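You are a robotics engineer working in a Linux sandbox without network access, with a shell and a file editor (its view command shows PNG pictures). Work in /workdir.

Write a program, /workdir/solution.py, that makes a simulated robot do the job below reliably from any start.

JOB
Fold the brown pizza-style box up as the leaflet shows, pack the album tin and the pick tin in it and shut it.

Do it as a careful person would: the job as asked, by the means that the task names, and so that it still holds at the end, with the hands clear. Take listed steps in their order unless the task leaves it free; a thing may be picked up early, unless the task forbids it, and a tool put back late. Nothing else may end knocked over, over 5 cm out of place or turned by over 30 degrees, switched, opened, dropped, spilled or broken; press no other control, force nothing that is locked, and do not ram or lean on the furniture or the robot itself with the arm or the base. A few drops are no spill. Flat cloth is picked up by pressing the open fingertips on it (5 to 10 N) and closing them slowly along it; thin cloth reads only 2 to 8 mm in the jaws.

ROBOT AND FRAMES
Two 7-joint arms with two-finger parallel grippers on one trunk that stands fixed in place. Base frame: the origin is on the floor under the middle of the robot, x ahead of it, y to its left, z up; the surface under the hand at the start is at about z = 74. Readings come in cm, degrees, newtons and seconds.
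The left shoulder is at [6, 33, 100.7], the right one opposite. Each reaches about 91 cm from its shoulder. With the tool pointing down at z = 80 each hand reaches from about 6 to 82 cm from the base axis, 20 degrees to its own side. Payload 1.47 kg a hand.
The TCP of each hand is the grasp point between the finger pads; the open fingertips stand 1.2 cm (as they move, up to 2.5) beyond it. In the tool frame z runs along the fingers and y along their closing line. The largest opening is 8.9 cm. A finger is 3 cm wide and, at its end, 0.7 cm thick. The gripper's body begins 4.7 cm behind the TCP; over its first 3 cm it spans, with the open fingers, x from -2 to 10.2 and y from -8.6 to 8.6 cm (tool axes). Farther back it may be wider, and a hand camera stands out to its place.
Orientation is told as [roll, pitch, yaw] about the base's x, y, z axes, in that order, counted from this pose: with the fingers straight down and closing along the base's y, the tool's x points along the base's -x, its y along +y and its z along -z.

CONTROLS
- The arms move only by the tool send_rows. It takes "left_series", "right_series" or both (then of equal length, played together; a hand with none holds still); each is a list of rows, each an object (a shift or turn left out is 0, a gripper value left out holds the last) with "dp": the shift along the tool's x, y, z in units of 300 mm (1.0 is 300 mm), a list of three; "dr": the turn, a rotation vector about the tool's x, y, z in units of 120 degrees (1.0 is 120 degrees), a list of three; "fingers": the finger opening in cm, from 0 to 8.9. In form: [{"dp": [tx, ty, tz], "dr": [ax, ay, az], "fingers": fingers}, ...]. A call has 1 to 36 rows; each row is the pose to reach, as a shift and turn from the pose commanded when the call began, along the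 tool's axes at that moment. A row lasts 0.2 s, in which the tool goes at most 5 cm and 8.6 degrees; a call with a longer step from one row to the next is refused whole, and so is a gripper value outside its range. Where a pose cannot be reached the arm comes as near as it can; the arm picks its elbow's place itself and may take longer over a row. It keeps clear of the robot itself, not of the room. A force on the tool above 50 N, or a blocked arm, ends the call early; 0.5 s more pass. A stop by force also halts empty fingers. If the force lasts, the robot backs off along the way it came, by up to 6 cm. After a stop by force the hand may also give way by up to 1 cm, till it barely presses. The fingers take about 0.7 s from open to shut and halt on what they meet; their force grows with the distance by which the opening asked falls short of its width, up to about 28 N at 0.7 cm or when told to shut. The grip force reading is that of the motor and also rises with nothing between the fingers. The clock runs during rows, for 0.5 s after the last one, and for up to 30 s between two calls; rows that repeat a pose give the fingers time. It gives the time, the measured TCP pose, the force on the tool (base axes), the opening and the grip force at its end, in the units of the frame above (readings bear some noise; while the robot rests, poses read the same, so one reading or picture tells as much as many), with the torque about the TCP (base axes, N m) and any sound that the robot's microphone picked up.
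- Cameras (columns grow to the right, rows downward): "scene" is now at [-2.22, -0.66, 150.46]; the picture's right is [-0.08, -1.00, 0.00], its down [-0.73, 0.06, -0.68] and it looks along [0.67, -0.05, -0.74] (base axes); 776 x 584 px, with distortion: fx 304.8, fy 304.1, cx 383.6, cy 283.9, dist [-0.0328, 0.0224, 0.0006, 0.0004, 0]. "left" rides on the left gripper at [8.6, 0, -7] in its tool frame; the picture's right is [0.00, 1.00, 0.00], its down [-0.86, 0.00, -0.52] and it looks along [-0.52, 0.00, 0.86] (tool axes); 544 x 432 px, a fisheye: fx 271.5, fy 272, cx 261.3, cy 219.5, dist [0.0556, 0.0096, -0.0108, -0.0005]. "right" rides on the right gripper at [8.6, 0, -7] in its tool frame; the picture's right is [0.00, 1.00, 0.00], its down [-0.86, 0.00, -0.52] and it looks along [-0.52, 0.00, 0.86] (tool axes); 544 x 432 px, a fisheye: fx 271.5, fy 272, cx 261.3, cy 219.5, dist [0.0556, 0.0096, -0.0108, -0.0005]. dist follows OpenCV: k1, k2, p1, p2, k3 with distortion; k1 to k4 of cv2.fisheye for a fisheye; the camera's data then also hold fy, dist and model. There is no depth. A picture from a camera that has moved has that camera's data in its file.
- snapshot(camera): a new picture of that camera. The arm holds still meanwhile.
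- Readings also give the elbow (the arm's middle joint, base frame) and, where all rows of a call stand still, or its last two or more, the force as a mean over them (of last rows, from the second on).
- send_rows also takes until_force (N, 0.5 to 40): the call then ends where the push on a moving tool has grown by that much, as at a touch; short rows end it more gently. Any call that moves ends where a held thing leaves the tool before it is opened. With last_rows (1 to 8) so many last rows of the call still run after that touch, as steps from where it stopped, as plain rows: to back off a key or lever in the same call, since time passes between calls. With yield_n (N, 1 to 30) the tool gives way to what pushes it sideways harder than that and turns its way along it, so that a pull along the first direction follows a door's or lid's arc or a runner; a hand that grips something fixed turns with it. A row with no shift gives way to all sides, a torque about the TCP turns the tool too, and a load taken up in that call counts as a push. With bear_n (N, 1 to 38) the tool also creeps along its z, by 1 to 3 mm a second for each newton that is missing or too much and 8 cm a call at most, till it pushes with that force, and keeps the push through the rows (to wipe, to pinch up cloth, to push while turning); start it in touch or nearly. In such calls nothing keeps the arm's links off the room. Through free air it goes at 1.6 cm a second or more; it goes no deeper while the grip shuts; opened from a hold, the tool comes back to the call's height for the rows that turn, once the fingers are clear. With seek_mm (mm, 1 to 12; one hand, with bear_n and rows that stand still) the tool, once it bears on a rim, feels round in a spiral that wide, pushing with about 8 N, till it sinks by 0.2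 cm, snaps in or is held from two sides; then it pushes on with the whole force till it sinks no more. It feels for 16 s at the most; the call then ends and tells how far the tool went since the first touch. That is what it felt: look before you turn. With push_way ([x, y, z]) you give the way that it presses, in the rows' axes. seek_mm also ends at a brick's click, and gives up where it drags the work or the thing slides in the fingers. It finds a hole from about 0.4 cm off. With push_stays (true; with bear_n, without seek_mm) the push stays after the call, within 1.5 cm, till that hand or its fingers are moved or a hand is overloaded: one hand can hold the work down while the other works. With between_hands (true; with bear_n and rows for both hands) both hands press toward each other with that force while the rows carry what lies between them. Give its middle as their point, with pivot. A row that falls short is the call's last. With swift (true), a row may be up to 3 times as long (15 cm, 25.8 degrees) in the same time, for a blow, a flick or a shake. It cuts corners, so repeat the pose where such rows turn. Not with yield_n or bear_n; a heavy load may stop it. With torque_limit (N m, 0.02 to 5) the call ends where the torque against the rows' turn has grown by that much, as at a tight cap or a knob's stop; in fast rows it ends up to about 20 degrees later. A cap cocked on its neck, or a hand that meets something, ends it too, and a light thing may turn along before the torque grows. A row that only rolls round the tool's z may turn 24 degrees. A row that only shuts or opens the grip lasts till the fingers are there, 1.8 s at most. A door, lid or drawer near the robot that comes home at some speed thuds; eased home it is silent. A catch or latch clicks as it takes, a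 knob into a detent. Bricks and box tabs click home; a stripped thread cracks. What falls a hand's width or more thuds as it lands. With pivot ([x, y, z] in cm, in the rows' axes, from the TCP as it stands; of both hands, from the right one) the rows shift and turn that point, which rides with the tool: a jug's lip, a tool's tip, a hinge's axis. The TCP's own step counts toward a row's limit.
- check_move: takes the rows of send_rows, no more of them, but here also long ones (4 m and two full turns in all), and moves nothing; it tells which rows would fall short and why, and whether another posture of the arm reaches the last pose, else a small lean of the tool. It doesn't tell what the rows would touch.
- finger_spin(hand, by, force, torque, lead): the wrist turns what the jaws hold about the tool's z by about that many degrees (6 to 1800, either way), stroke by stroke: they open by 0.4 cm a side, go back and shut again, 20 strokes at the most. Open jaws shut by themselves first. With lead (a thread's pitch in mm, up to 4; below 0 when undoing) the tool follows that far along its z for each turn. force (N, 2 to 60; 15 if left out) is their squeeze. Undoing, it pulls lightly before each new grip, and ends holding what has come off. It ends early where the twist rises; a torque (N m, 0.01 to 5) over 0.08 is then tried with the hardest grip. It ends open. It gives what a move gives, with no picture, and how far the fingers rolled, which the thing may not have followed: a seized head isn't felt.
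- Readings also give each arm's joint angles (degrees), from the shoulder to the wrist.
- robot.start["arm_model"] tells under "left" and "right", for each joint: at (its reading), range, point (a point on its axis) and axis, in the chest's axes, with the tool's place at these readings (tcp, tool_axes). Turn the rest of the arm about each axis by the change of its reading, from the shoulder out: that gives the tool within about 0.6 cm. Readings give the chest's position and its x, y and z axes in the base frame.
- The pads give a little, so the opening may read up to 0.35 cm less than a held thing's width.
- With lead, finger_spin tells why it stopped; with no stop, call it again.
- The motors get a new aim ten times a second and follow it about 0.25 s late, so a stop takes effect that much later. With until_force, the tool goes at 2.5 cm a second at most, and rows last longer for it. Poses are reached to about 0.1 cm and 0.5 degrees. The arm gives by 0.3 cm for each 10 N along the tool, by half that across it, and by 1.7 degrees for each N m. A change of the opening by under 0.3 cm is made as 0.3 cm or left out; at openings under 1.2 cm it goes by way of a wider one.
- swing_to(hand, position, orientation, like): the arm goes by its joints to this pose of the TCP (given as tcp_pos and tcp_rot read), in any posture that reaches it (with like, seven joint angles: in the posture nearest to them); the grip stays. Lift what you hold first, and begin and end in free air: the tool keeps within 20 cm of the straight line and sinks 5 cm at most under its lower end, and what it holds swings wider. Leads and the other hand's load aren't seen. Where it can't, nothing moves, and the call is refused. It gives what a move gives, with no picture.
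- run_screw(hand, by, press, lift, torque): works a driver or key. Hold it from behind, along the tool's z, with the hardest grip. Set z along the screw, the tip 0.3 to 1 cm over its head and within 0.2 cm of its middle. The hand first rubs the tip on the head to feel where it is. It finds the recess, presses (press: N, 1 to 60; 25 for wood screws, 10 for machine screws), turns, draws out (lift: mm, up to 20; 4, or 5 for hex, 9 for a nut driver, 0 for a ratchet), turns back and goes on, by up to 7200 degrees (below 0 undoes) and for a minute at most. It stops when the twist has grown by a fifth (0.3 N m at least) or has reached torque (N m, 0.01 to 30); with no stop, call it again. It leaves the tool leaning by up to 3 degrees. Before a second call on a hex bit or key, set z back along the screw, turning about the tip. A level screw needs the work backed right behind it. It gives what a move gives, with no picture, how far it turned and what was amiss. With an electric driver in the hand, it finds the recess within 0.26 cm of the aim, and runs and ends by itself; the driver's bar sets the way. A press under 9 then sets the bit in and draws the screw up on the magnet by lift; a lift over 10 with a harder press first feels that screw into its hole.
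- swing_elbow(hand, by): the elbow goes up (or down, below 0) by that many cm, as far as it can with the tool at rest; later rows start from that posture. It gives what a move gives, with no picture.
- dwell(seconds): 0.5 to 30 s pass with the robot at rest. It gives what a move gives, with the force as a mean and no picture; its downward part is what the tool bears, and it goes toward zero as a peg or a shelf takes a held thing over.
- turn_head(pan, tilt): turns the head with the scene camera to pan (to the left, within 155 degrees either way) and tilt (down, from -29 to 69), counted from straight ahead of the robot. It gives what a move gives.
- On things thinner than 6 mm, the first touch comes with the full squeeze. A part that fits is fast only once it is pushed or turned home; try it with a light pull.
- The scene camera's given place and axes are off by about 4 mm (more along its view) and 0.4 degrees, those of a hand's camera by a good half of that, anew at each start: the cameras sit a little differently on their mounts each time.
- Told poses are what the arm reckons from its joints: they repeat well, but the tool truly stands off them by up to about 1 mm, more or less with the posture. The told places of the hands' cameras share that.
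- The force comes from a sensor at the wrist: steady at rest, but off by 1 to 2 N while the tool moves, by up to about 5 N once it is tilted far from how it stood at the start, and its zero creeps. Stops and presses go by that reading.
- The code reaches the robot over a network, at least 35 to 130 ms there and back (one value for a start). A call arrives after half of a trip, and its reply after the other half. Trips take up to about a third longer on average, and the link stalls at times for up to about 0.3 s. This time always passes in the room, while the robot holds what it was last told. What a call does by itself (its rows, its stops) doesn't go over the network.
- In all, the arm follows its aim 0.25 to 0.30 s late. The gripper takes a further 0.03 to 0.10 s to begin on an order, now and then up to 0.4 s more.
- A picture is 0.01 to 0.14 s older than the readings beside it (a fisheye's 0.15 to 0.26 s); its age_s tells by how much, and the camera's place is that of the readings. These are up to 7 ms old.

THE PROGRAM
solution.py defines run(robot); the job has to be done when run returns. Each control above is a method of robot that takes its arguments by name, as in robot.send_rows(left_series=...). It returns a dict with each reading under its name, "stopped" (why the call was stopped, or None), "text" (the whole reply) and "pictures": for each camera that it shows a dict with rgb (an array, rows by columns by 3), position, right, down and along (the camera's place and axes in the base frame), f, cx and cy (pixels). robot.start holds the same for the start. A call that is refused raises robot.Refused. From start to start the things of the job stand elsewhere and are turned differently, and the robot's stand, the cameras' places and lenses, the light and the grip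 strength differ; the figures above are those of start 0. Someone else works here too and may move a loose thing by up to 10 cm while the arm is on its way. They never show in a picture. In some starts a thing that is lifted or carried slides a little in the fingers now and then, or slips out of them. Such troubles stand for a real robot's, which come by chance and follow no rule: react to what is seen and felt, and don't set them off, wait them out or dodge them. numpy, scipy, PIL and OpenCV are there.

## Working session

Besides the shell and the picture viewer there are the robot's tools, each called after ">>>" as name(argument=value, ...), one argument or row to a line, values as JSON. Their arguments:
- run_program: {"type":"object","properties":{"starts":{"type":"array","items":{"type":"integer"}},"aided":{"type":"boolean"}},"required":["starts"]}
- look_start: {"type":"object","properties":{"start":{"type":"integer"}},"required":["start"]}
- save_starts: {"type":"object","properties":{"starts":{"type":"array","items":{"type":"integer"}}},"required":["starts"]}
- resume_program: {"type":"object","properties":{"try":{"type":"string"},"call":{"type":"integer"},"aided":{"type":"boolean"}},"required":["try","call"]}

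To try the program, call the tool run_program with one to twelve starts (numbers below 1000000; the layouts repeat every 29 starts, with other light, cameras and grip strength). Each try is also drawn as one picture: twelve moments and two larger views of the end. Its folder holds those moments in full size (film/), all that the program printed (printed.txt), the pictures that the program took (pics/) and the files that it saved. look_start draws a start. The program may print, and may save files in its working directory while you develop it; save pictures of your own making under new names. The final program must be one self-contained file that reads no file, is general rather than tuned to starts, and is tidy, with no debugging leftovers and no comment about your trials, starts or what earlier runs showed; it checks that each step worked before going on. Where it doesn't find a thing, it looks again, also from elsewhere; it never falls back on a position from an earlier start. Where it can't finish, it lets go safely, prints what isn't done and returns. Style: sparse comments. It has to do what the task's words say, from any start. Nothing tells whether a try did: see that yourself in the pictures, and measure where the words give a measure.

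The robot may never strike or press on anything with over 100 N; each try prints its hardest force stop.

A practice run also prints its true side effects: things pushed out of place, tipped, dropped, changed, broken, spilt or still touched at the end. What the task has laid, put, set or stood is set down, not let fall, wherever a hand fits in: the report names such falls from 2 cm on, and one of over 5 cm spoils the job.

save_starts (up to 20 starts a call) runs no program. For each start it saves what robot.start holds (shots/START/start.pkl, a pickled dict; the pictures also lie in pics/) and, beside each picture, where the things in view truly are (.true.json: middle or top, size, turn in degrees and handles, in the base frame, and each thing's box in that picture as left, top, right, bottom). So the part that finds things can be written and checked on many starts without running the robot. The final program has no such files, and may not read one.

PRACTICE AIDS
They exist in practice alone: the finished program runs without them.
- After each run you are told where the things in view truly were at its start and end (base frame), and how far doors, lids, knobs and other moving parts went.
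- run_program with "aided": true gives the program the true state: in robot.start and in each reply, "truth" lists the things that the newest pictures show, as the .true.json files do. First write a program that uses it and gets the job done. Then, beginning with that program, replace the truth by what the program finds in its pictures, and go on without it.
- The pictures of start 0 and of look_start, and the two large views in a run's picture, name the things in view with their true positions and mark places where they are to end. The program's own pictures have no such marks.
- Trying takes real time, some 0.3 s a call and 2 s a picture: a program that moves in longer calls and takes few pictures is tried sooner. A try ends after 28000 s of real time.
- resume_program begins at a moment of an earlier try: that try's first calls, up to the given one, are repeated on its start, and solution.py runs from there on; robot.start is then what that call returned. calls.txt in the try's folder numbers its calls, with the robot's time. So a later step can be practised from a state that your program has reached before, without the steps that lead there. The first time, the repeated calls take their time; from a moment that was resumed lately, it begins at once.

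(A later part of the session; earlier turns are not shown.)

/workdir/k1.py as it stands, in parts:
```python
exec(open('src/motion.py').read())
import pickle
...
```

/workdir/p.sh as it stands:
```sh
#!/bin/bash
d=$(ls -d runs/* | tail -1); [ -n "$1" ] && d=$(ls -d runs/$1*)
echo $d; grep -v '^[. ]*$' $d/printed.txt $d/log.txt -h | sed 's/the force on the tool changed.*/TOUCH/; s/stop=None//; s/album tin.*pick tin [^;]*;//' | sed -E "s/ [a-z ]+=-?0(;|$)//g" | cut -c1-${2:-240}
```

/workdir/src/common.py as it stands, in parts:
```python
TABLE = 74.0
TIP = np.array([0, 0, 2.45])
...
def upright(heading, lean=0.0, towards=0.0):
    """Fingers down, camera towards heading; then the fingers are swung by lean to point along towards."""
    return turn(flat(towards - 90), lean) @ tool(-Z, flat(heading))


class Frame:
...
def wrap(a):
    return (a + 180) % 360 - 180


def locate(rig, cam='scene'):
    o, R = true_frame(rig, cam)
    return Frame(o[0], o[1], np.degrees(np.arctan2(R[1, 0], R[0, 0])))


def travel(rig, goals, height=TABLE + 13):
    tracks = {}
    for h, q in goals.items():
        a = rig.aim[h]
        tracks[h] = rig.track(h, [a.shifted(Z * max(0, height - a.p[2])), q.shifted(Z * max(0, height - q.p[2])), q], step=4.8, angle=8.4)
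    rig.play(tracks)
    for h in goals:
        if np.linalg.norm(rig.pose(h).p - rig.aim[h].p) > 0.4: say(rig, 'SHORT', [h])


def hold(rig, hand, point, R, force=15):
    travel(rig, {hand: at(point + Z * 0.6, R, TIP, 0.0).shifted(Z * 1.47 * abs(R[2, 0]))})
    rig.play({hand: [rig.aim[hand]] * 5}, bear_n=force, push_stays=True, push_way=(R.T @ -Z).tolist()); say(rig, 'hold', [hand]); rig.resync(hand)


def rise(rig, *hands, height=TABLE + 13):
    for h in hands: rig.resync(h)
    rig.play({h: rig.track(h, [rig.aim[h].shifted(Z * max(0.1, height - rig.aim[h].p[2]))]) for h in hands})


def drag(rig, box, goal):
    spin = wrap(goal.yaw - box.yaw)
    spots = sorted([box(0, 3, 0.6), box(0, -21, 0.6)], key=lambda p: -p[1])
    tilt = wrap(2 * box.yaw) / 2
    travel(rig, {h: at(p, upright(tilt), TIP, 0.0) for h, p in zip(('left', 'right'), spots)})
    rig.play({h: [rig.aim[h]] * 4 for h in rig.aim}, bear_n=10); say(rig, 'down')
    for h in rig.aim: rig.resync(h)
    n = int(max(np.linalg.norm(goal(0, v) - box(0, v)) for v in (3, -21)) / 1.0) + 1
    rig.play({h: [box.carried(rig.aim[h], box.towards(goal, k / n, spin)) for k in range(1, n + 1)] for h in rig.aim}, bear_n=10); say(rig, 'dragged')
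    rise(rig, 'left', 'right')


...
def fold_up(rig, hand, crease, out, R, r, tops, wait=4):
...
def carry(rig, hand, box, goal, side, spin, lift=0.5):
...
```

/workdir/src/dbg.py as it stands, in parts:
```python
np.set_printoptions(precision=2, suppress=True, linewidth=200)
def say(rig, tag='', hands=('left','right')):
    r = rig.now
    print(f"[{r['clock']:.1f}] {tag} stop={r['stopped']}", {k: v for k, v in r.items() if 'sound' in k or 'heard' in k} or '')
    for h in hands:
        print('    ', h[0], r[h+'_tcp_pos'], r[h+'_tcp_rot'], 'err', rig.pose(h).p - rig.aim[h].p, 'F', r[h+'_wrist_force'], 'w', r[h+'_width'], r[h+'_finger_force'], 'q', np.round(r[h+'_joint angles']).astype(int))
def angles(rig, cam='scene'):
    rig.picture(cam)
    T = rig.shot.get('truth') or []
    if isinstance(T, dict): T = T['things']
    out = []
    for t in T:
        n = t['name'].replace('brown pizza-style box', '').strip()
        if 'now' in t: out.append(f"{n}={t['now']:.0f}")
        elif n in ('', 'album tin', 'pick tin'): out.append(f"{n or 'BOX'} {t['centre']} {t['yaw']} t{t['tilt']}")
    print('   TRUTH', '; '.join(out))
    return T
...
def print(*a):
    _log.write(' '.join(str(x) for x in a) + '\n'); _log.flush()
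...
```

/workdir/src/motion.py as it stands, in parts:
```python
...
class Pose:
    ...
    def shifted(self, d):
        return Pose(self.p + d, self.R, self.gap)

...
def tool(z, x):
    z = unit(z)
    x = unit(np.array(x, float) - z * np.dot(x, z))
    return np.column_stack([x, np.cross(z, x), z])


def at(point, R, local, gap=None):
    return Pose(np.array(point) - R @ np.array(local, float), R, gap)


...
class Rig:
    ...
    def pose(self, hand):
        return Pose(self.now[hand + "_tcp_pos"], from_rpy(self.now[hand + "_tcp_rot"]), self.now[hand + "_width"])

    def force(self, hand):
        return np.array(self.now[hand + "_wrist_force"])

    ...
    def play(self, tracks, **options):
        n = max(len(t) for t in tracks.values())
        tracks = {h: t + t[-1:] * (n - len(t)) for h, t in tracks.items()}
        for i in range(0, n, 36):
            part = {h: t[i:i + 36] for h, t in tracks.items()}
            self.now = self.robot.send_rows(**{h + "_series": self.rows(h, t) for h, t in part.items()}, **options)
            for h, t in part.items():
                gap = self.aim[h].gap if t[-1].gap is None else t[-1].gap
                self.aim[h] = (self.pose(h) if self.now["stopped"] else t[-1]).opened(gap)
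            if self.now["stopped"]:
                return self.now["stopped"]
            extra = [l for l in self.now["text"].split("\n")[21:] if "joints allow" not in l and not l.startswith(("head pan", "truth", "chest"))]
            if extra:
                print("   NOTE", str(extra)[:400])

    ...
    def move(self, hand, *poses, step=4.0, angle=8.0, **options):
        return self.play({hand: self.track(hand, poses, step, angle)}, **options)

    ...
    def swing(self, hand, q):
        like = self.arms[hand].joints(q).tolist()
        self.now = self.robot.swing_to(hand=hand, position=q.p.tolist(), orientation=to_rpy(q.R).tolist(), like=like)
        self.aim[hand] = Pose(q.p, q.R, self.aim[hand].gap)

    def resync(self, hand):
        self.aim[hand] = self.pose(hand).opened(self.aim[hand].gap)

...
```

```bash
cd /workdir; ./p.sh | head -70
```

```text
runs/017_start0
   TRUTH BOX [61.2, -7.5, 74.1] -179.0 t0;
[12.7] down  
     l [61.31, -4.56, 76.78] [0.0, 0.3, -179.3] err [ 0.14 -0.06 -0.27] F [-3.8, 3.3, 10.8] w 0.0 21.6 q [35 53 -1 71  1 56 34]
     r [61.48, -28.48, 76.7] [0.2, 0.2, -179.4] err [ 0.07  0.02 -0.35] F [-3.6, -0.7, 10.2] w 0.0 21.9 q [  3  32   2 108  -2  40   5]
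[16.1] dragged  
     l [49.58, 0.77, 76.79] [0.3, 0.7, -179.9] err [ 0.44 -0.17  0.01] F [3.4, -0.2, 10.4] w 0.0 21.6 q [ 38  30  -1 112   1  37  36]
     r [49.6, -23.07, 76.69] [0.0, 0.6, 179.9] err [ 0.53 -0.09 -0.01] F [4.6, -2.8, 11.4] w 0.0 22.0 q [  9  16   3 134  -2  29  14]
   TRUTH BOX [52.5, -3.3, 74.2] -180.0 t0;
[20.1] SHORT  
     l [35.53, 5.18, 87.28] [-0.3, 39.3, 179.6] err [-0.47  0.18 -0.72] F [0.3, -0.3, -0.9] w 0.0 22.3 q [ 48 -12   5 154 -70  31 112]
[22.0] SHORT  
     r [53.99, -9.72, 76.64] [-25.2, -0.5, -179.9] err [-0.51  0.12 -0.48] F [-0.1, -0.7, 4.3] w 0.0 22.5 q [  7  28  14 120  37  30 -13]
[23.6] hold  
     r [54.01, -9.73, 76.53] [-25.4, -0.3, -179.9] err [-0.49  0.11 -0.59] F [-5.4, -2.3, 15.7] w 0.0 22.6 q [  6  28  14 120  37  30 -13]
[25.5] SHORT  
     l [31.8, -4.01, 77.18] [-0.3, 39.2, 179.7] err [-0.6   0.29 -0.75] F [0.4, -0.3, -0.8] w 0.0 22.7 q [ 54  17  12 138 -82  39 138]
[26.8] under  
     l [35.85, -4.0, 72.31] [-0.3, 39.2, 179.8] err [-0.55  0.3  -0.82] F [0.5, -0.1, -0.9] w 0.0 22.3 q [ 54  27   6 131 -92  36 144]
120 [-3.8 -0.4  1.9] 
   TRUTH BOX [53.2, -3.3, 74.1] 180.0 t0;  right side=102;
130 [-2.9 -0.6  3.1] 
   TRUTH BOX [53.2, -3.3, 74.1] 180.0 t0;  right side=117;
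135 [-2.6 -0.8  3.2] 
   TRUTH BOX [53.2, -3.3, 74.1] 180.0 t0;  right side=124;
140 [-1.7 -0.5  3.5] 
   TRUTH BOX [53.2, -3.3, 74.1] 180.0 t0;  right side=131;
145 [-3.7  0.9  6. ] 
   TRUTH BOX [53.2, -3.3, 74.1] 180.0 t0;  right side=136; right back ear=-2; right front ear=-3;
150 [-5.8  2.3  8.9] 
   TRUTH BOX [53.2, -3.3, 74.1] 180.0 t0;  right side=139; right back ear=-9; right front ear=-9;
[35.5] top  
     l [43.43, -4.24, 77.05] [0.0, 39.9, 179.9] err [-0.73  0.06 -0.26] F [-5.8, 2.3, 8.9] w 0.0 22.4 q [ 47  24   4 126 -88  31 130]
   TRUTH BOX [53.2, -3.3, 74.1] 180.0 t0; right side=81; right front ear=-1;
   TRUTH BOX [52.9, -3.3, 74.2] 179.0 t0;  right side=81; right front ear=-1;
[48.2] SHORT  
     r [49.86, -49.91, 94.43] [0.5, -0.9, -179.7] err [-0.14  0.09 -0.57] F [0.2, -0.3, 0.2] w 0.0 22.3 q [-12   2  -9 118   0  60 -21]
[51.9] SHORT  
     l [42.81, -6.94, 77.71] [-0.8, 0.3, -90.7] err [-0.55  0.26 -0.94] F [0.0, 0.1, -0.2] w 4.01 0.0 q [ 40  30   8 110  -5  41 140]
[53.8] pinched  
     l [43.13, -6.96, 77.7] [-0.7, 0.2, -90.7] err [-0.53  0.25 -0.95] F [0.1, -0.1, -0.1] w 0.27 25.6 q [ 40  30   8 110  -6  41 140]
[61.6] carried  
     l [57.76, -16.97, 77.7] [0.3, 0.2, 89.2] err [-0.48  0.12 -0.95] F [-0.8, 1.0, 2.6] w 0.31 25.2 q [ 34  74  31  35 -30  76 -39]
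   TRUTH BOX [48.4, -20.5, 74.2] -1.0 t0;  right side=82; front wall=1; left front ear=1
[67.6] SHORT  
     l [35.85, -11.96, 84.79] [0.2, 40.2, -180.0] err [-0.15  0.04 -3.21] F [0.5, -0.7, -0.9] w 3.47 0.1 q [ 56  18  11 123 -67  44 118]
[70.2] SHORT  
     r [48.85, -26.06, 76.62] [-24.8, -0.8, -179.6] err [-0.46 -0.01 -0.5 ] F [-0.7, 0.0, 6.3] w 0.0 22.2 q [ -3  17   4 134  42  37 -35]
[71.8] hold  
     r [48.84, -26.07, 76.57] [-24.8, -0.6, -179.6] err [-0.47 -0.02 -0.55] F [-4.5, -1.2, 15.0] w 0.0 22.0 q [ -3  17   4 134  42  37 -35]
[72.9] SHORT  
     l [29.25, -16.46, 83.89] [0.2, 40.2, -179.8] err [0.89 0.69 5.96] F [0.7, -0.2, -1.0] w 0.0 23.2 q [ 63  23  15 117 -64  52 123]
[74.2] under  
     l [33.21, -16.49, 79.11] [0.2, 40.2, -180.0] err [0.85 0.74 5.98] F [0.2, -0.3, -0.9] w 0.0 22.9 q [ 61  30  12 114 -70  47 126]
120 [ 0.1 -0.3 -0.8] 
   TRUTH BOX [48.6, -20.6, 74.1] -1.0 t0;  front wall=1; right side=81; left front ear=1;
130 [ 0.3 -0.5 -1. ] 
   TRUTH BOX [48.6, -20.6, 74.1] -1.0 t0;  front wall=1; right side=81; left front ear=1;
135 [ 0.2 -0.2 -0.8] 
   TRUTH BOX [48.6, -20.6, 74.1] -1.0 t0;  front wall=1; right side=81; left front ear=1;
140 [ 0.3 -0.4 -1. ] 
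   TRUTH BOX [48.6, -20.6, 74.1] -1.0 t0;  front wall=1; right side=81; left front ear=1;
145 [ 0.4 -0.2 -0.8] 
   TRUTH BOX [48.6, -20.6, 74.1] -1.0 t0;  front wall=1; right side=81; left front ear=1;
150 [ 0.4 -0.2 -0.7] 
   TRUTH BOX [48.6, -20.6, 74.1] -1.0 t0;  front wall=1; right side=81; left front ear=1;
[82.9] top  
     l [40.95, -16.64, 83.32] [0.1, 40.2, -180.0] err [0.83 0.75 6.01] F [0.4, -0.2, -0.7] w 0.0 22.6 q [ 55  29  10 108 -67  44 114]
   TRUTH BOX [48.6, -20.6, 74.1] -1.0 t0;  front wall=1; right side=81; left front ear=1;
   TRUTH BOX [48.6, -20.6, 74.1] -1.0 t0;  front wall=1; right side=81; left front ear=1;
```

```bash
cd /workdir; sed -n 36,50p runs/017_start0/calls.txt | cut -c1-250
```

```text
36 61.6 s send_rows
37 62.8 s send_rows
38 64.0 s send_rows
39 64.0 s snapshot
40 67.6 s send_rows
41 70.2 s send_rows
42 71.8 s send_rows
43 72.9 s send_rows
44 74.2 s send_rows
45 77.8 s send_rows
46 77.9 s snapshot
47 78.8 s send_rows
48 78.9 s snapshot
49 79.9 s send_rows
50 79.9 s snapshot
```

View /workdir/runs/017_start0/film.png

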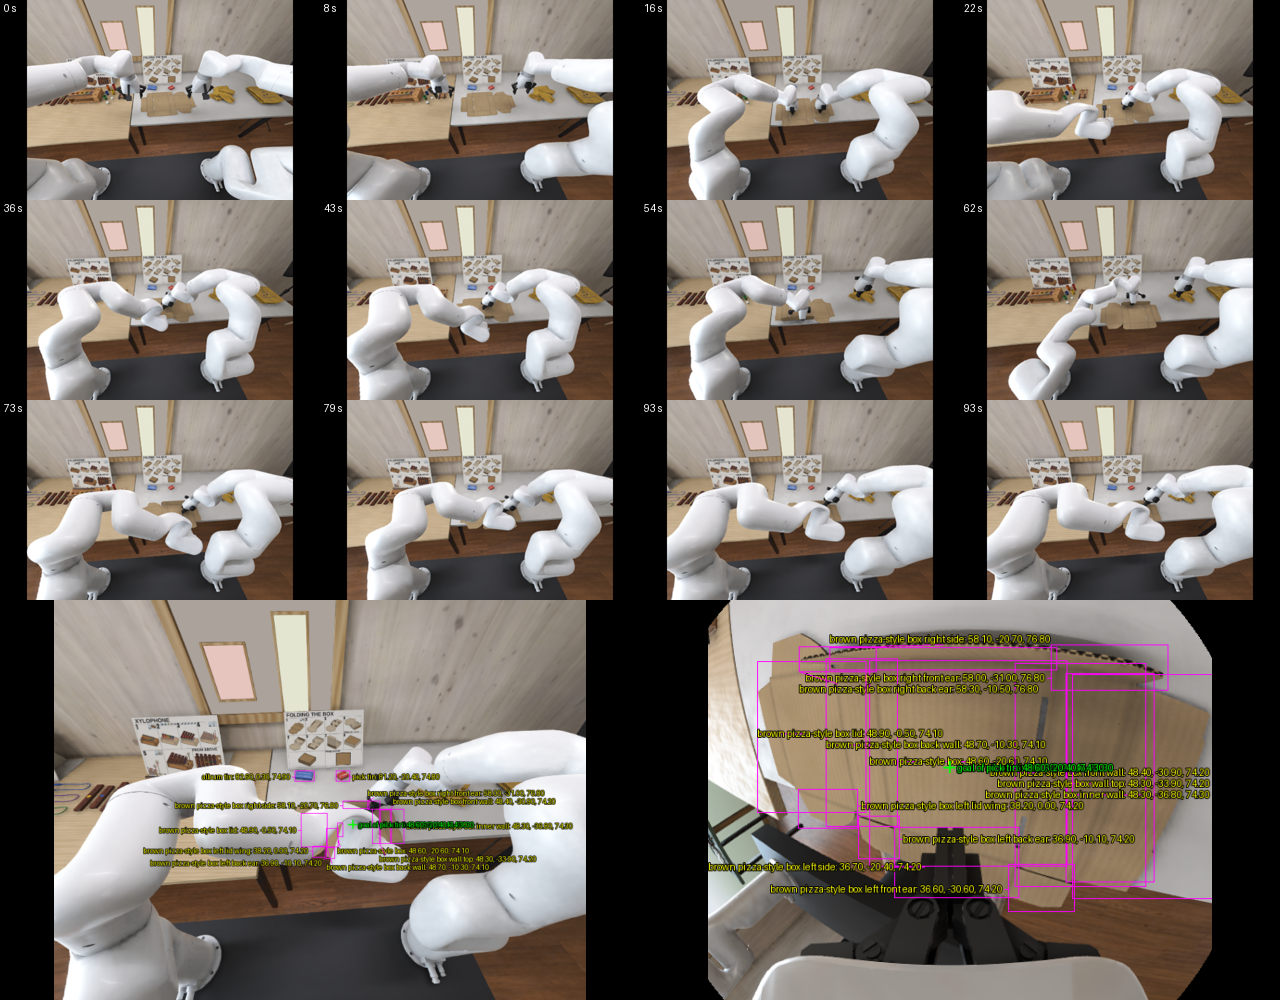

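```bash
cd /workdir; python3 - <<'E'
s=open('src/motion.py').read()
s=s.replace('''if "joints allow" not in l and not l.startswith''','''if not l.startswith''')
open('src/motion.py','w').write(s)
s=open('src/common.py').read()
s=s.replace('''    for h in goals:
        if np.linalg.norm(rig.pose(h).p - rig.aim[h].p) > 0.4: say(rig, 'SHORT', [h])
''','''    for h, q in goals.items():
        if np.linalg.norm(rig.pose(h).p - q.p) > 0.2:
            say(rig, 'SHORT', [h]); rig.resync(h); rig.move(h, q)
''')
s=s.replace('''rig.aim[h].p[2]))]) for h in hands})
''','''rig.aim[h].p[2]))]) for h in hands})
    for h in hands: rig.resync(h)
''')
s=s.replace("upright(tilt), TIP, 0.0)","upright(tilt), [0, 0, 1.22], 8.9)")
s+='''

def fold_ear(rig, hand, box, su, sv, tops, r=4.3, off=1.5):
    s = np.radians(83)
    up, inn = su * box.u * np.cos(s) + Z * np.sin(s), -su * box.u * np.sin(s) + Z * np.cos(s)
    flip = np.sign(-su * box.u[0])
    def ear(t):
        t = np.radians(t)
        d = sv * box.v * np.cos(t) + inn * np.sin(t); n = sv * box.v * np.sin(t) - inn * np.cos(t)
        p = box(su * 9.2, sv * 7.3, 0.15) + up * 2.4 + r * d + off * n
        return at([p[0], p[1], TABLE + 1.3], tool(-Z, flip * d), TIP, 0.0)
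    travel(rig, {hand: ear(-20)})
    last = -20
    for t in tops:
        rig.play({hand: [ear(x) for x in np.arange(last + 8, t, 8)] + [ear(t)] * 2})
        if len(tops) > 1: print('ear', t, rig.force(hand), rig.now['stopped'] or ''); angles(rig, hand)
        last = t
        if np.linalg.norm(rig.force(hand)) > 8: break
    rig.robot.dwell(seconds=3); say(rig, 'ear top', [hand])
    rig.play({hand: [ear(x) for x in np.arange(last - 8, 85, -8)]})
    rise(rig, hand); angles(rig, hand)
'''
open('src/common.py','w').write(s)
E
cat > e3.py <<'E'

def run(robot):
    rig = Rig(robot)
    edge = 39.5
    rig.swing('left', Pose([50, 20, 98], upright(0)))
    rig.swing('right', Pose([50, -35, 98], upright(0)))
    box = locate(rig)
    drag(rig, box, Frame(edge + 8.5, -2, 0))
    box = locate(rig, 'right')
    travel(rig, {'left': Pose([36, 5, 88], upright(0, 40, 0))})
    hold(rig, 'right', box(2, -5.5, 0.3), upright(0, 25, 90))
    fold_up(rig, 'left', box(-9.2, 0), -box.u, upright(0, 40, 0), 4.2, (140, 145))
    rise(rig, 'right')
    box = locate(rig, 'left')
    travel(rig, {'right': Pose([50, -45, 95], upright(0))})
    carry(rig, 'left', box, Frame(edge + 9.5, -11, 180), -1, -180)
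    box = locate(rig, 'left')
    travel(rig, {'left': Pose([36, 0, 88], upright(0, 40, 0))})
    hold(rig, 'right', box(-1, 3, 0.3), upright(0, 25, 90))
    fold_up(rig, 'left', box(9.2, -4), box.u, upright(0, 40, 0), 4.2, (140, 145))
    rise(rig, 'right')
    box = locate(rig, 'left')
    travel(rig, {'right': Pose([48, -32, 90], upright(0))})
    hold(rig, 'left', box(0, -4.5, 0.3), upright(0, 25, -90))
    fold_ear(rig, 'right', box, 1, 1, (30, 60, 90, 120, 135, 150, 165, 180))
    fold_ear(rig, 'right', box, -1, 1, (160,))
    travel(rig, {'right': Pose([48, -32, 90], upright(0))})
    rise(rig, 'left')
    box = locate(rig, 'right')
    travel(rig, {'left': Pose([48, 8, 90], upright(0))})
    hold(rig, 'right', box(0, 3, 0.3), upright(0, 25, 90))
    fold_ear(rig, 'left', box, 1, -1, (160,))
    fold_ear(rig, 'left', box, -1, -1, (160,))
    travel(rig, {'left': Pose([48, 8, 90], upright(0))})
    rise(rig, 'right')
    box = locate(rig, 'right')
E
cat src/motion.py src/dbg.py src/common.py e3.py > solution.py
```

```text
(no output)
```

>>> run_program(
  starts=[0],
  aided=true,
)

```text
start 0: the program ran to its end; ended at 174 s after 94 calls; force stops 0; side effects: none; picture: runs/018_start0/film.png
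truly, at the start (base frame, cm): brown pizza-style box middle [61.2, -7.5, 74.1], turned -179.0 degrees; album tin middle [82.6, 0.3, 74.9], turned -102.0 degrees; brown pizza-style box inside top [61.2, -7.6, 74.3], turned -179.0 degrees; pick tin middle [81.2, -20.4, 74.8], turned 120.0 degrees; brown pizza-style box right lid wing middle [50.7, -28.1, 74.1], turned to 0.0 degrees (shut 90.0, open 0.0); brown pizza-style box right back ear middle [49.5, -17.9, 74.1], turned to 0.0 degrees (shut 90.0, open 0.0); brown pizza-style box right front ear middle [49.2, 2.6, 74.1], turned to -0.0 degrees (shut 90.0, open 0.0); brown pizza-style box lid middle [61.4, -27.6, 74.1], turned to 0.0 degrees (shut 90.0, open 0.0); brown pizza-style box inner wall middle [61.0, 8.8, 74.1], turned to -0.0 degrees (shut 90.0, open 0.0); brown pizza-style box wall top middle [61.0, 5.8, 74.1], turned to -0.0 degrees (shut 90.0, open 0.0); brown pizza-style box lid flap middle [61.5, -36.9, 74.1], turned to 0.0 degrees (shut 90.0, open 0.0); brown pizza-style box front wall middle [61.0, 2.9, 74.1], turned to -0.0 degrees (shut 90.0, open 0.0); brown pizza-style box back wall middle [61.3, -17.8, 74.1], turned to -0.0 degrees (shut 90.0, open 0.0); brown pizza-style box right side middle [49.3, -7.6, 74.1], turned to -0.0 degrees (shut 90.0, open 0.0); brown pizza-style box left lid wing middle [72.1, -27.8, 74.1], turned to 0.0 degrees (shut 90.0, open 0.0); brown pizza-style box left front ear middle [72.8, 2.9, 74.1], turned to -0.0 degrees (shut 90.0, open 0.0)
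truly, at the end (base frame, cm): brown pizza-style box middle [49.4, -11.1, 74.2], turned -1.0 degrees; album tin middle [82.6, 0.3, 74.9], turned -102.0 degrees; brown pizza-style box inside top [49.4, -11.0, 74.3], turned -1.0 degrees; pick tin middle [81.2, -20.4, 74.8], turned 120.0 degrees; brown pizza-style box right front ear middle [56.3, -18.6, 77.5], turned to 89.4 degrees (shut 90.0, open 0.0); brown pizza-style box left front ear middle [42.0, -18.7, 77.6], turned to 83.0 degrees (shut 90.0, open 0.0); brown pizza-style box front wall middle [49.3, -21.5, 74.2], turned to 0.0 degrees (shut 90.0, open 0.0); brown pizza-style box right side middle [59.3, -11.3, 76.7], turned to 75.0 degrees (shut 90.0, open 0.0); brown pizza-style box left side middle [39.4, -11.0, 76.7], turned to 69.7 degrees (shut 90.0, open 0.0); brown pizza-style box wall top middle [49.3, -24.4, 74.2], turned to 0.2 degrees (shut 90.0, open 0.0); brown pizza-style box right back ear middle [56.5, -3.8, 77.5], turned to 88.2 degrees (shut 90.0, open 0.0); brown pizza-style box lid middle [49.7, 9.0, 74.2], turned to -0.0 degrees (shut 90.0, open 0.0); brown pizza-style box left back ear middle [42.2, -3.3, 77.6], turned to 81.9 degrees (shut 90.0, open 0.0); brown pizza-style box inner wall middle [49.2, -27.4, 74.2], turned to 0.0 degrees (shut 90.0, open 0.0); brown pizza-style box back wall middle [49.6, -0.8, 74.2], turned to 0.0 degrees (shut 90.0, open 0.0); brown pizza-style box left lid wing middle [39.0, 9.5, 74.2], turned to 0.3 degrees (shut 90.0, open 0.0)
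truly, parts that move: brown pizza-style box right lid wing turns from 90 (shut) to 0 (open) degrees: 0 at the start, 0 to 0.3 on the way, 0.3 at the end; brown pizza-style box right back ear turns from 90 (shut) to 0 (open) degrees: 0 at the start, -4.1 to 154.2 on the way, 88.2 at the end; brown pizza-style box right front ear turns from 90 (shut) to 0 (open) degrees: -0 at the start, -4.1 to 157.5 on the way, 89.4 at the end; brown pizza-style box lid turns from 90 (shut) to 0 (open) degrees: 0 at the start, -0.2 to 0 on the way, -0 at the end; brown pizza-style box inner wall turns from 90 (shut) to 0 (open) degrees: -0 at the start, -0 to 0.1 on the way, 0 at the end; brown pizza-style box wall top turns from 90 (shut) to 0 (open) degrees: -0 at the start, -0 to 0.2 on the way, 0.2 at the end; brown pizza-style box lid flap turns from 90 (shut) to 0 (open) degrees: 0 at the start, 0 to 0.5 on the way, 0.5 at the end; brown pizza-style box front wall turns from 90 (shut) to 0 (open) degrees: -0 at the start, -0 to 0.1 on the way, 0 at the end
```

```bash
cd /workdir; ./p.sh | head -100
```

```text
runs/018_start0
   TRUTH BOX [61.2, -7.5, 74.1] -179.0 t0;
[12.7] down  
     l [61.3, -4.61, 75.56] [0.0, 0.2, -179.5] err [ 0.13 -0.11 -0.26] F [-3.0, 1.6, 9.7] w 8.91 0.5 q [35 54 -1 71  1 55 34]
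     r [61.48, -28.47, 75.46] [0.1, 0.1, -179.7] err [ 0.07  0.03 -0.36] F [-4.0, -0.7, 10.4] w 8.91 0.4 q [  2  34   3 108  -3  38   6]
[16.3] dragged  
     l [48.58, 0.71, 75.35] [0.6, 0.6, -179.6] err [ 0.45 -0.18 -0.21] F [4.2, 0.1, 12.9] w 9.11 3.6 q [ 38  30  -1 114   1  35  37]
     r [48.48, -23.13, 75.43] [0.2, 0.6, -180.0] err [ 0.41 -0.16 -0.03] F [3.7, -2.0, 9.8] w 8.98 1.6 q [  9  17   4 136  -3  26  16]
   TRUTH BOX [50.6, -3.9, 74.1] 179.0 t0;
[23.6] hold  
     r [52.63, -10.42, 76.54] [-25.1, 0.3, -179.8] err [ 0.14  0.05 -0.58] F [-5.1, -2.0, 15.1] w 0.0 23.1 q [  7  26  14 124  39  28 -16]
[26.6] under  
     l [34.45, -3.63, 73.01] [0.0, 39.9, -179.8] err [-0.05  0.   -0.12] F [0.4, -0.1, -0.8] w 0.0 22.7 q [ 51  25  12 134 -93  39 146]
140 [-0.9 -0.4  2.1] 
   TRUTH BOX [51.0, -3.8, 74.1] 179.0 t0;  right side=133;
145 [-2.4  0.2  4.2] 
   TRUTH BOX [51.0, -3.8, 74.1] 179.0 t0;  right side=136; right back ear=-2; right front ear=-2;
[31.6] top  
     l [41.98, -3.91, 78.01] [0.5, 40.4, -179.6] err [-0.07 -0.13  0.4 ] F [-2.4, 0.2, 4.2] w 0.0 22.0 q [ 44  22   9 129 -89  34 132]
   TRUTH BOX [51.0, -3.8, 74.1] 179.0 t0; right side=79; right back ear=-1; right front ear=-1;
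   TRUTH BOX [50.9, -3.8, 74.1] 179.0 t0;  right side=79; right back ear=-1; right front ear=-1;
[49.5] pinched  
     l [41.58, -7.59, 78.57] [-0.1, -0.1, -91.0] err [-0.04  0.03 -0.08] F [0.0, -0.1, -0.1] w 0.27 24.9 q [ 40  28   9 112  -6  41 142]
[57.3] carried  
     l [58.23, -7.2, 78.61] [0.0, -0.2, 89.0] err [-0.05 -0.02 -0.04] F [0.0, 0.0, 0.2] w 0.27 24.5 q [ 16  55  34  73 -32  61 -38]
   TRUTH BOX [48.9, -11.0, 74.2] -1.0 t0;  right side=79; right back ear=-1; right front ear=-1;
[67.4] hold  
     r [49.9, -15.02, 76.52] [-25.3, 0.0, -179.7] err [ 0.06  0.03 -0.6 ] F [-4.7, -2.0, 15.2] w 0.0 22.3 q [  5  21  11 131  45  30 -25]
[70.5] under  
     l [32.78, -6.77, 73.11] [0.3, 40.1, -179.9] err [-0.1  -0.04 -0.02] F [0.4, -0.1, -0.8] w 0.0 23.0 q [ 37  31  30 130 -93  49 144]
140 [-1.4 -0.6  1.9] 
   TRUTH BOX [49.3, -10.9, 74.1] -1.0 t0;  left side=131; right side=79; right front ear=-1; right back ear=-1;
145 [-1.9  0.7  3.6] 
   TRUTH BOX [49.3, -10.9, 74.1] -1.0 t0;  left side=135; left back ear=-2; right side=79; left front ear=-2; right front ear=-1; right back ear=-1;
[75.6] top  
     l [40.39, -7.04, 78.12] [0.6, 40.6, -179.7] err [-0.04 -0.16  0.51] F [-1.9, 0.7, 3.6] w 0.0 21.8 q [ 31  26  28 126 -89  44 131]
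   TRUTH BOX [49.3, -10.9, 74.1] -1.0 t0; right side=79; right front ear=-1; left side=79; left back ear=-1; left front ear=-1; right back ear=-1;
   TRUTH BOX [49.2, -10.9, 74.2] -1.0 t0;  left side=78; left back ear=-1; right side=79; right front ear=-1; left front ear=-1; right back ear=-1;
[91.0] hold  
     l [49.46, -5.51, 76.6] [25.4, 0.4, 179.9] err [ 0.13 -0.14 -0.52] F [-3.0, 3.4, 14.5] w 0.0 22.5 q [ -2  40  40 117  -8  17  35]
ear 30 [-0.4 -1.3 -0.4] 
   TRUTH BOX [49.3, -11.1, 74.1] -1.0 t0;  left front ear=27; left back ear=-1; left side=90; right back ear=-1; right side=79; right front ear=-1
ear 60 [-0.6 -1.6 -0.4] 
   TRUTH BOX [49.3, -11.1, 74.1] -1.0 t0;  left front ear=62; left back ear=-1; left side=90; right back ear=-1; right side=79; right front ear=-1;
ear 90 [ 0.2 -1.4  0.6] 
   TRUTH BOX [49.4, -11.1, 74.1] -1.0 t0;  left front ear=98; left side=89; left back ear=-1; right back ear=-1; right side=79; right front ear=-1;
ear 120 [ 0.7 -1.5  0.3] 
   TRUTH BOX [49.4, -11.1, 74.1] -1.0 t0;  left front ear=127; left side=82; left back ear=-1; right back ear=-1; right side=79; right front ear=-1;
ear 135 [ 0.8 -1.3  0.3] 
   TRUTH BOX [49.4, -11.1, 74.1] -1.0 t0;  left front ear=140; left side=78; left back ear=-1; right back ear=-1; right side=79; right front ear=-1;
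ear 150 [  5.4 -10.    1.9] 
   TRUTH BOX [49.3, -11.1, 74.1] -2.0 t0;  left front ear=144; left side=74; right back ear=-1; left back ear=-1; right side=79; right front ear=-1;
[104.5] ear top  
     r [43.56, -15.44, 77.86] [-1.1, 1.0, -123.8] err [ 0.56 -0.4   0.11] F [5.4, -10.0, 1.9] w 0.0 22.7 q [-13  13  36 140 -12  30 -23]
   TRUTH BOX [49.3, -11.1, 74.1] -2.0 t0; left front ear=83; right back ear=-1; left back ear=-1; right side=79; left side=74; right front ear=-1;
[121.0] ear top  
     r [55.63, -14.84, 77.58] [0.4, -0.1, 108.1] err [-0.09  0.03 -0.17] F [0.1, -0.8, -0.2] w 0.0 22.7 q [ 23  27  -3 114   2  39  90]
   TRUTH BOX [49.4, -11.1, 74.1] -2.0 t0; right front ear=90; left back ear=-1; right back ear=-1; left side=74; right side=74; left front ear=83;
   TRUTH BOX [49.3, -11.0, 74.2] -2.0 t0; left back ear=-1; right back ear=-1; left side=74; right side=74; right front ear=90; left front ear=83;
[133.3] SHORT  
     l [48.18, 8.01, 90.1] [0.0, 0.1, 179.8] err [0.18 0.01 0.1 ] F [-0.1, -0.2, -0.2] w 0.0 23.1 q [-11  11  44 118  -9  54  37]
[137.9] hold  
     r [49.38, -15.1, 76.54] [-25.1, 0.2, -179.7] err [ 0.17 -0.07 -0.58] F [-4.0, -2.0, 15.5] w 0.0 22.6 q [  4  20  13 132  45  29 -24]
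[147.2] ear top  
     l [43.44, -6.48, 78.19] [0.8, 3.2, 110.5] err [0.66 0.55 0.44] F [3.8, 16.5, 9.0] w 0.0 22.6 q [ -7  49  61 110 -53  52  10]
   TRUTH BOX [49.6, -11.3, 74.1] -1.0 t0; right front ear=89; left front ear=83; left back ear=82; right side=74; left side=70; right back ear=-1;
[163.8] ear top  
     l [55.99, -7.45, 77.76] [-0.3, 0.0, -111.6] err [-0.05 -0.02  0.01] F [-0.4, 0.3, 0.0] w 0.0 22.9 q [ 14  53  35  79 -32  58 124]
   TRUTH BOX [49.6, -11.2, 74.1] -1.0 t0; right front ear=89; left front ear=83; right back ear=88; right side=75; left side=70; left back ear=82;
   TRUTH BOX [49.4, -11.1, 74.2] -1.0 t0;  right front ear=89; left front ear=83; right side=75; left side=70; right back ear=88; left back ear=82;
```

View /workdir/runs/018_start0/film.png

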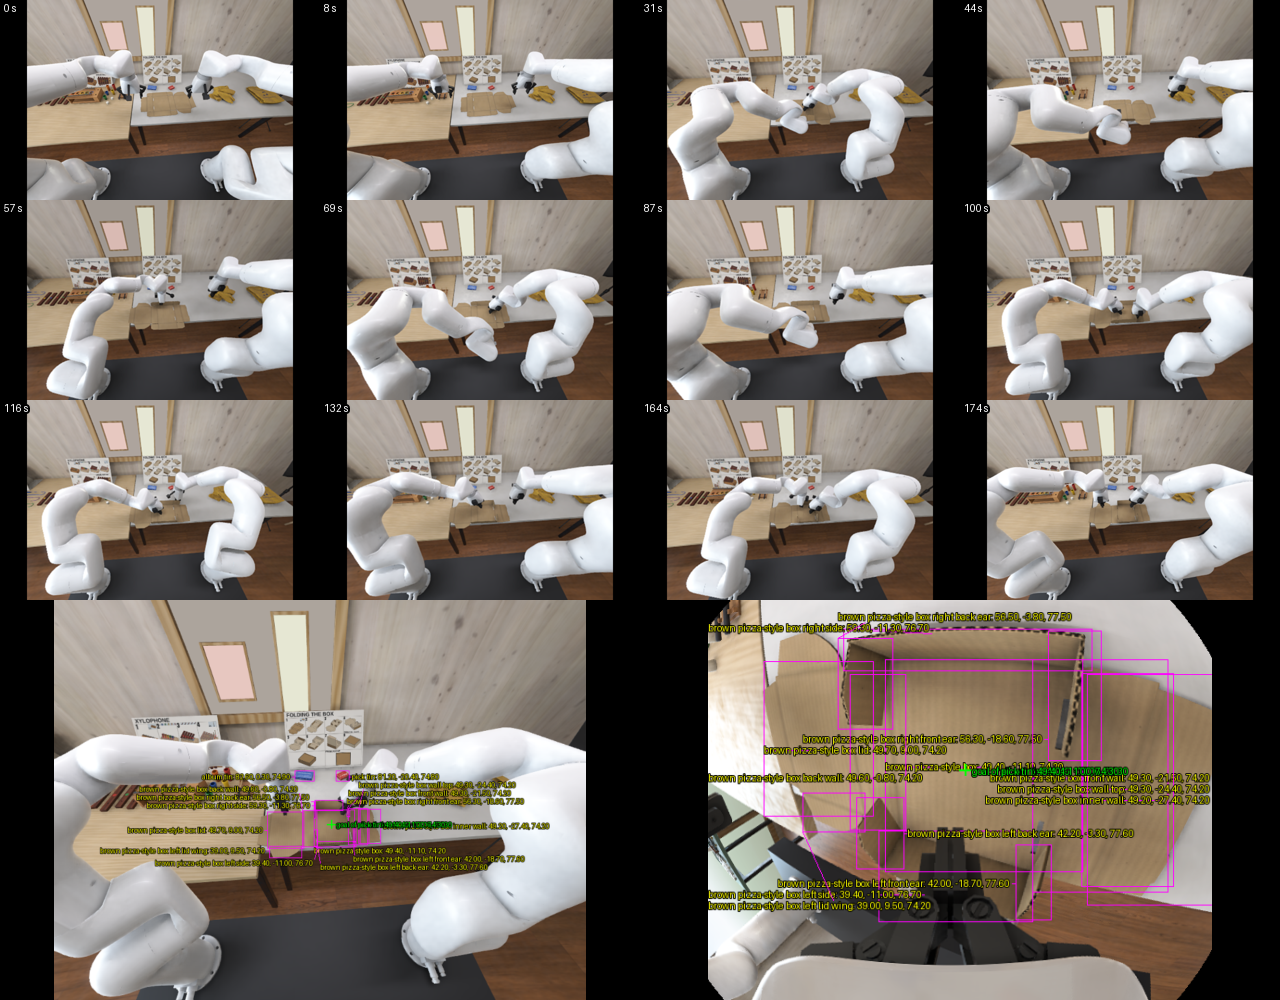

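```bash
cd /workdir; cat >> src/common.py <<'E'


def polar(r, degrees):
    return r * np.array([np.cos(np.radians(degrees)), np.sin(np.radians(degrees))])


def reach(gap):
    return np.interp(gap, [0, 1.2, 2, 3.5, 5, 7, 8.9], [2.43, 2.54, 2.53, 2.45, 2.28, 1.85, 1.22])


def on_inner(wall, roll, d, off):
    return np.array([7.7, 0.15]) + polar(5.3, wall) + polar(0.7, wall + roll / 2) + polar(d, wall + roll) + polar(off, wall + roll - 90)


def on_wall(wall, d, off):
    return np.array([7.7, 0.15]) + polar(d, wall) + polar(off, wall - 90)


def jaws(box, u, a, b):
    """The pose that puts the fingertips at a (outer) and b (inner), given as (v, z) in the box."""
    a, b = box(u, *a), box(u, *b)
    gap = np.linalg.norm(a - b)
    camera = box.u * np.sign(box.u[0])
    z = np.cross(b - a, box.u) * -1
    R = tool(z if z[2] < 0 else -z, camera)
    return at((a + b) / 2, R, [0, 0, reach(gap)], gap)
E
cat > e4.py <<'E'

def run(robot):
    rig = Rig(robot)
    edge = 39.5
    box = locate(rig, 'right')
    travel(rig, {'right': Pose([48, -42, 90], upright(0))})
    carry(rig, 'left', box, Frame(edge + 6.5, -11, 177), 1, wrap(177 - box.yaw))
    travel(rig, {'left': Pose([48, -5, 90], upright(0))})
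    box = locate(rig, 'left')
    hold(rig, 'left', box(-1, -4, 0.3), upright(0, 25, -90))
    R = upright(0, 40, box.yaw - 90)
    tip = lambda u, p: at(box(u, *p), R, TIP, 0.0)
    travel(rig, {'right': tip(8.3, (21, 2))})
    rig.move('right', tip(8.3, (21, -1.2)), tip(8.3, (17, -1.2))); say(rig, 'under', ['right'])
    for u, wall, roll in [(8.3, 0, 0), (7, 15, 14), (4, 30, 27), (1, 45, 38), (0, 60, 47), (0, 75, 53), (0, 90, 57), (0, 100, 65), (0, 105, 85)]:
        rig.move('right', tip(u, on_inner(wall, roll, 3.3, 0.3)), step=1); print(wall, roll, rig.force('right'), rig.now['stopped'] or ''); angles(rig, 'right')
    robot.dwell(seconds=3)
    rig.move('right', *[tip(0, on_inner(w, r, 3.3, 0.6)) for w, r in [(90, 65), (75, 53), (60, 45), (45, 30)]], step=1.5); angles(rig, 'right')
    rig.move('right', rig.aim['right'].shifted(box.v * 3 + Z * 3)); angles(rig, 'right')
E
cat src/motion.py src/dbg.py src/common.py e4.py > solution.py
python3 - <<'E'
s=open('/workdir/src/dbg.py').read()
s=s.replace('''if 'now' in t: out.append(f"{n}={t['now']:.0f}")''','''n = {'front wall': 'FW', 'wall top': 'WT', 'inner wall': 'IW', 'back wall': 'BW', 'lid': 'LID', 'lid flap': 'FLAP'}.get(n, n if 'tin' in n else ''.join(w[0] for w in n.split()))
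        if 'now' in t: out.append(f"{n}={t['now']:.0f}")''').replace("'; '.join(out)","' '.join(sorted(out))").replace("n in ('', 'album tin', 'pick tin')","n in ('',) + SHOW").replace("def say(","SHOW = ()\ndef say(")
open('/workdir/src/dbg.py','w').write(s)
E
sed -i 's/ | sed -E "s\/ \[a-z \]+=-?0(;|$)\/\/g"/ | sed -E "s\/ [a-zA-Z]+=-?0\\b\/\/g"/' p.sh; cat p.sh; cat src/motion.py src/dbg.py src/common.py e4.py > solution.py
```

```text
#!/bin/bash
d=$(ls -d runs/* | tail -1); [ -n "$1" ] && d=$(ls -d runs/$1*)
echo $d; grep -v '^[. ]*$' $d/printed.txt $d/log.txt -h | sed 's/the force on the tool changed.*/TOUCH/; s/stop=None//; s/album tin.*pick tin [^;]*;//' | sed -E "s/ [a-z ]+=-?0(;|$)//g" | cut -c1-${2:-240}
```

>>> resume_program(
  try="018_start0",
  call=94,
  aided=true,
)

```text
start 0: the program ran to its end; ended at 215 s after 37 calls; force stops 1, the hardest at 50 N; side effects: mailer is still touched; picture: runs/019_start0/film.png
truly, at the start (base frame, cm): brown pizza-style box middle [61.2, -7.5, 74.1], turned -179.0 degrees; album tin middle [82.6, 0.3, 74.9], turned -102.0 degrees; brown pizza-style box inside top [61.2, -7.6, 74.3], turned -179.0 degrees; pick tin middle [81.2, -20.4, 74.8], turned 120.0 degrees; brown pizza-style box right lid wing middle [50.7, -28.1, 74.1], turned to 0.0 degrees (shut 90.0, open 0.0); brown pizza-style box right back ear middle [49.5, -17.9, 74.1], turned to 0.0 degrees (shut 90.0, open 0.0); brown pizza-style box right front ear middle [49.2, 2.6, 74.1], turned to -0.0 degrees (shut 90.0, open 0.0); brown pizza-style box lid middle [61.4, -27.6, 74.1], turned to 0.0 degrees (shut 90.0, open 0.0); brown pizza-style box inner wall middle [61.0, 8.8, 74.1], turned to -0.0 degrees (shut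 90.0, open 0.0); brown pizza-style box wall top middle [61.0, 5.8, 74.1], turned to -0.0 degrees (shut 90.0, open 0.0); brown pizza-style box lid flap middle [61.5, -36.9, 74.1], turned to 0.0 degrees (shut 90.0, open 0.0); brown pizza-style box front wall middle [61.0, 2.9, 74.1], turned to -0.0 degrees (shut 90.0, open 0.0); brown pizza-style box back wall middle [61.3, -17.8, 74.1], turned to -0.0 degrees (shut 90.0, open 0.0); brown pizza-style box right side middle [49.3, -7.6, 74.1], turned to -0.0 degrees (shut 90.0, open 0.0); brown pizza-style box left lid wing middle [72.1, -27.8, 74.1], turned to 0.0 degrees (shut 90.0, open 0.0); brown pizza-style box left front ear middle [72.8, 2.9, 74.1], turned to -0.0 degrees (shut 90.0, open 0.0)
truly, at the end (base frame, cm): brown pizza-style box middle [48.2, -5.6, 74.1], turned 4.0 degrees; album tin middle [82.6, 0.3, 74.9], turned -102.0 degrees; brown pizza-style box inside top [48.2, -5.4, 74.3], turned 4.0 degrees; pick tin middle [81.2, -20.4, 74.8], turned 120.0 degrees; brown pizza-style box left side middle [38.5, -6.2, 76.7], turned to 77.0 degrees (shut 90.0, open 0.0); brown pizza-style box front wall middle [48.9, -14.9, 76.2], turned to 50.2 degrees (shut 90.0, open 0.0); brown pizza-style box left front ear middle [41.8, -13.6, 77.4], turned to 83.3 degrees (shut 90.0, open 0.0); brown pizza-style box left back ear middle [40.8, 1.8, 77.4], turned to 80.9 degrees (shut 90.0, open 0.0); brown pizza-style box right front ear middle [55.7, -12.4, 77.5], turned to 89.7 degrees (shut 90.0, open 0.0); brown pizza-style box wall top middle [49.0, -16.8, 78.5], turned to 5.7 degrees (shut 90.0, open 0.0); brown pizza-style box right side middle [58.1, -4.9, 76.7], turned to 74.7 degrees (shut 90.0, open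 0.0); brown pizza-style box back wall middle [47.6, 4.8, 74.1], turned to 0.0 degrees (shut 90.0, open 0.0); brown pizza-style box right back ear middle [54.8, 2.4, 77.5], turned to 87.2 degrees (shut 90.0, open 0.0); brown pizza-style box inner wall middle [49.1, -18.4, 81.0], turned to 1.4 degrees (shut 90.0, open 0.0); brown pizza-style box lid middle [46.9, 14.5, 74.1], turned to -0.0 degrees (shut 90.0, open 0.0); brown pizza-style box left lid wing middle [36.2, 14.2, 74.2], turned to 0.3 degrees (shut 90.0, open 0.0)
truly, parts that move: brown pizza-style box right lid wing turns from 90 (shut) to 0 (open) degrees: 0 at the start, 0 to 0.3 on the way, 0.3 at the end; brown pizza-style box right back ear turns from 90 (shut) to 0 (open) degrees: 0 at the start, -4.1 to 154.2 on the way, 87.2 at the end; brown pizza-style box right front ear turns from 90 (shut) to 0 (open) degrees: -0 at the start, -4.1 to 157.5 on the way, 89.7 at the end; brown pizza-style box lid turns from 90 (shut) to 0 (open) degrees: 0 at the start, -0.2 to 0.1 on the way, -0 at the end; brown pizza-style box inner wall turns from 90 (shut) to 0 (open) degrees: -0 at the start, -0 to 14.4 on the way, 1.4 at the end; brown pizza-style box wall top turns from 90 (shut) to 0 (open) degrees: -0 at the start, -0 to 17 on the way, 5.7 at the end; brown pizza-style box lid flap turns from 90 (shut) to 0 (open) degrees: 0 at the start, 0 to 0.5 on the way, 0.5 at the end; brown pizza-style box front wall turns from 90 (shut) to 0 (open) degrees: -0 at the start, -0 to 94.5 on the way, 50.2 at the end
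```

```bash
cd /workdir; ./p.sh | head -100
```

```text
runs/019_start0
   TRUTH BOX [49.4, -11.1, 74.2] -1.0 t0 BW=0 FW=0 IW=0 LID=-0 WT=0 lbe=82 lfe=83 llw=0 ls=70 rbe=88 rfe=89 rs=75
[181.9] pinched  
     l [40.31, -6.95, 78.57] [0.2, 0.1, -90.7] err [ 0.07  0.06 -0.08] F [0.9, 0.0, 1.2] w 0.27 25.1 q [ 11  33  41 114 -31  44 160]
[183.7] carried  
     l [37.03, -6.46, 78.54] [0.1, 0.2, -92.9] err [ 0.01  0.06 -0.11] F [-0.1, 0.1, 0.3] w 0.27 25.2 q [ 11  29  42 120 -30  42 160]
   TRUTH BOX [45.9, -11.0, 74.2] -3.0 t0 BW=-0 FW=0 IW=0 LID=0 WT=0 lbe=82 lfe=83 ls=79 rbe=88 rfe=89 rlw=0 rs=75
[192.8] hold  
     l [47.15, -6.19, 76.63] [25.3, 0.3, 179.7] err [ 0.05 -0.17 -0.49] F [-3.7, 4.8, 15.2] w 0.0 22.6 q [-15  50  53 118 -43  21  62]
[196.1] under stop=stopped in row 2 (left hand): the force on the tool passed its limit at 50 N (the readings are from after the stop); the commanded pose is now the measured one 
     r [36.61, -31.19, 74.64] [-40.0, 1.7, 179.4] err [0. 0. 0.] F [0.6, -0.2, -0.2] w 0.0 22.8 q [ -6  12 -12 151  60  49 -71]
   NOTE ['stops so far: 1, the hardest at 50 N']
0 0 [-0.5 -2.8 -0.1] 
   TRUTH BOX [46.5, -9.7, 74.1] -7.0 t0 BW=0 FW=4 IW=1 LID=-0 WT=2 lbe=82 lfe=83 ls=79 rbe=88 rfe=89 rlw=0 rs=75
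   NOTE ['stops so far: 1, the hardest at 50 N']
15 14 [-0.9 -1.7 -0.9] 
   TRUTH BOX [46.8, -9.6, 74.4] -5.0 t2 BW=2 FW=12 IW=6 LID=-0 WT=6 lbe=82 lfe=83 ls=79 rbe=88 rfe=89 rlw=0 rs=75
   NOTE ['stops so far: 1, the hardest at 50 N']
30 27 [-1.1 -2.1 -1.1] 
   TRUTH BOX [47.7, -8.6, 74.3] 2.0 t1 BW=1 FW=25 IW=8 LID=-0 WT=9 lbe=81 lfe=83 llw=0 ls=79 rbe=88 rfe=89 rs=75
   NOTE ['stops so far: 1, the hardest at 50 N']
45 38 [-0.3 -2.3 -0.5] 
   TRUTH BOX [47.9, -7.9, 74.2] 4.0 t1 BW=1 FW=41 IW=7 LID=-0 WT=8 lbe=81 lfe=82 llw=0 ls=79 rbe=88 rfe=89 rs=75
   NOTE ['stops so far: 1, the hardest at 50 N']
60 47 [-0.5 -2.6  0. ] 
   TRUTH BOX [48.1, -7.1, 74.1] 5.0 t0 BW=0 FW=52 IW=7 LID=-0 WT=8 lbe=81 lfe=82 llw=0 ls=79 rbe=87 rfe=89 rs=75
   NOTE ['stops so far: 1, the hardest at 50 N']
75 53 [-1.  -5.2  7.7] 
   TRUTH BOX [48.2, -6.3, 74.1] 5.0 t0 BW=0 FW=54 IW=14 LID=-0 WT=17 lbe=81 lfe=82 llw=0 ls=79 rbe=87 rfe=89 rs=75
   NOTE ['stops so far: 1, the hardest at 50 N']
90 57 [ 0.3 -2.6  1. ] 
   TRUTH BOX [48.2, -6.2, 74.1] 5.0 t0 BW=0 FW=76 IW=6 LID=-0 WT=12 lbe=81 lfe=86 llw=0 ls=78 rbe=87 rfe=89 rs=75
   NOTE ['stops so far: 1, the hardest at 50 N']
100 65 [ 0.2 -2.   0.9] 
   TRUTH BOX [48.2, -6.2, 74.1] 5.0 t0 BW=0 FW=90 IW=4 LID=-0 WT=9 lbe=81 lfe=90 llw=0 ls=78 rbe=87 rfe=90 rs=75
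   NOTE ['stops so far: 1, the hardest at 50 N']
105 85 [ 0.6 -4.2  1. ] 
   TRUTH BOX [48.2, -5.6, 74.2] 4.0 t0 BW=0 FW=94 IW=2 LID=-0 WT=7 lbe=81 lfe=111 llw=0 ls=77 rbe=87 rfe=107 rs=75
   NOTE ['stops so far: 1, the hardest at 50 N']
   TRUTH BOX [48.2, -5.6, 74.1] 4.0 t0 BW=0 FW=50 IW=1 LID=-0 WT=6 lbe=81 lfe=83 llw=0 ls=77 rbe=87 rfe=90 rs=75
   NOTE ['stops so far: 1, the hardest at 50 N']
   TRUTH BOX [48.2, -5.6, 74.1] 4.0 t0 BW=0 FW=50 IW=1 LID=-0 WT=6 lbe=81 lfe=83 llw=0 ls=77 rbe=87 rfe=90 rs=75
```

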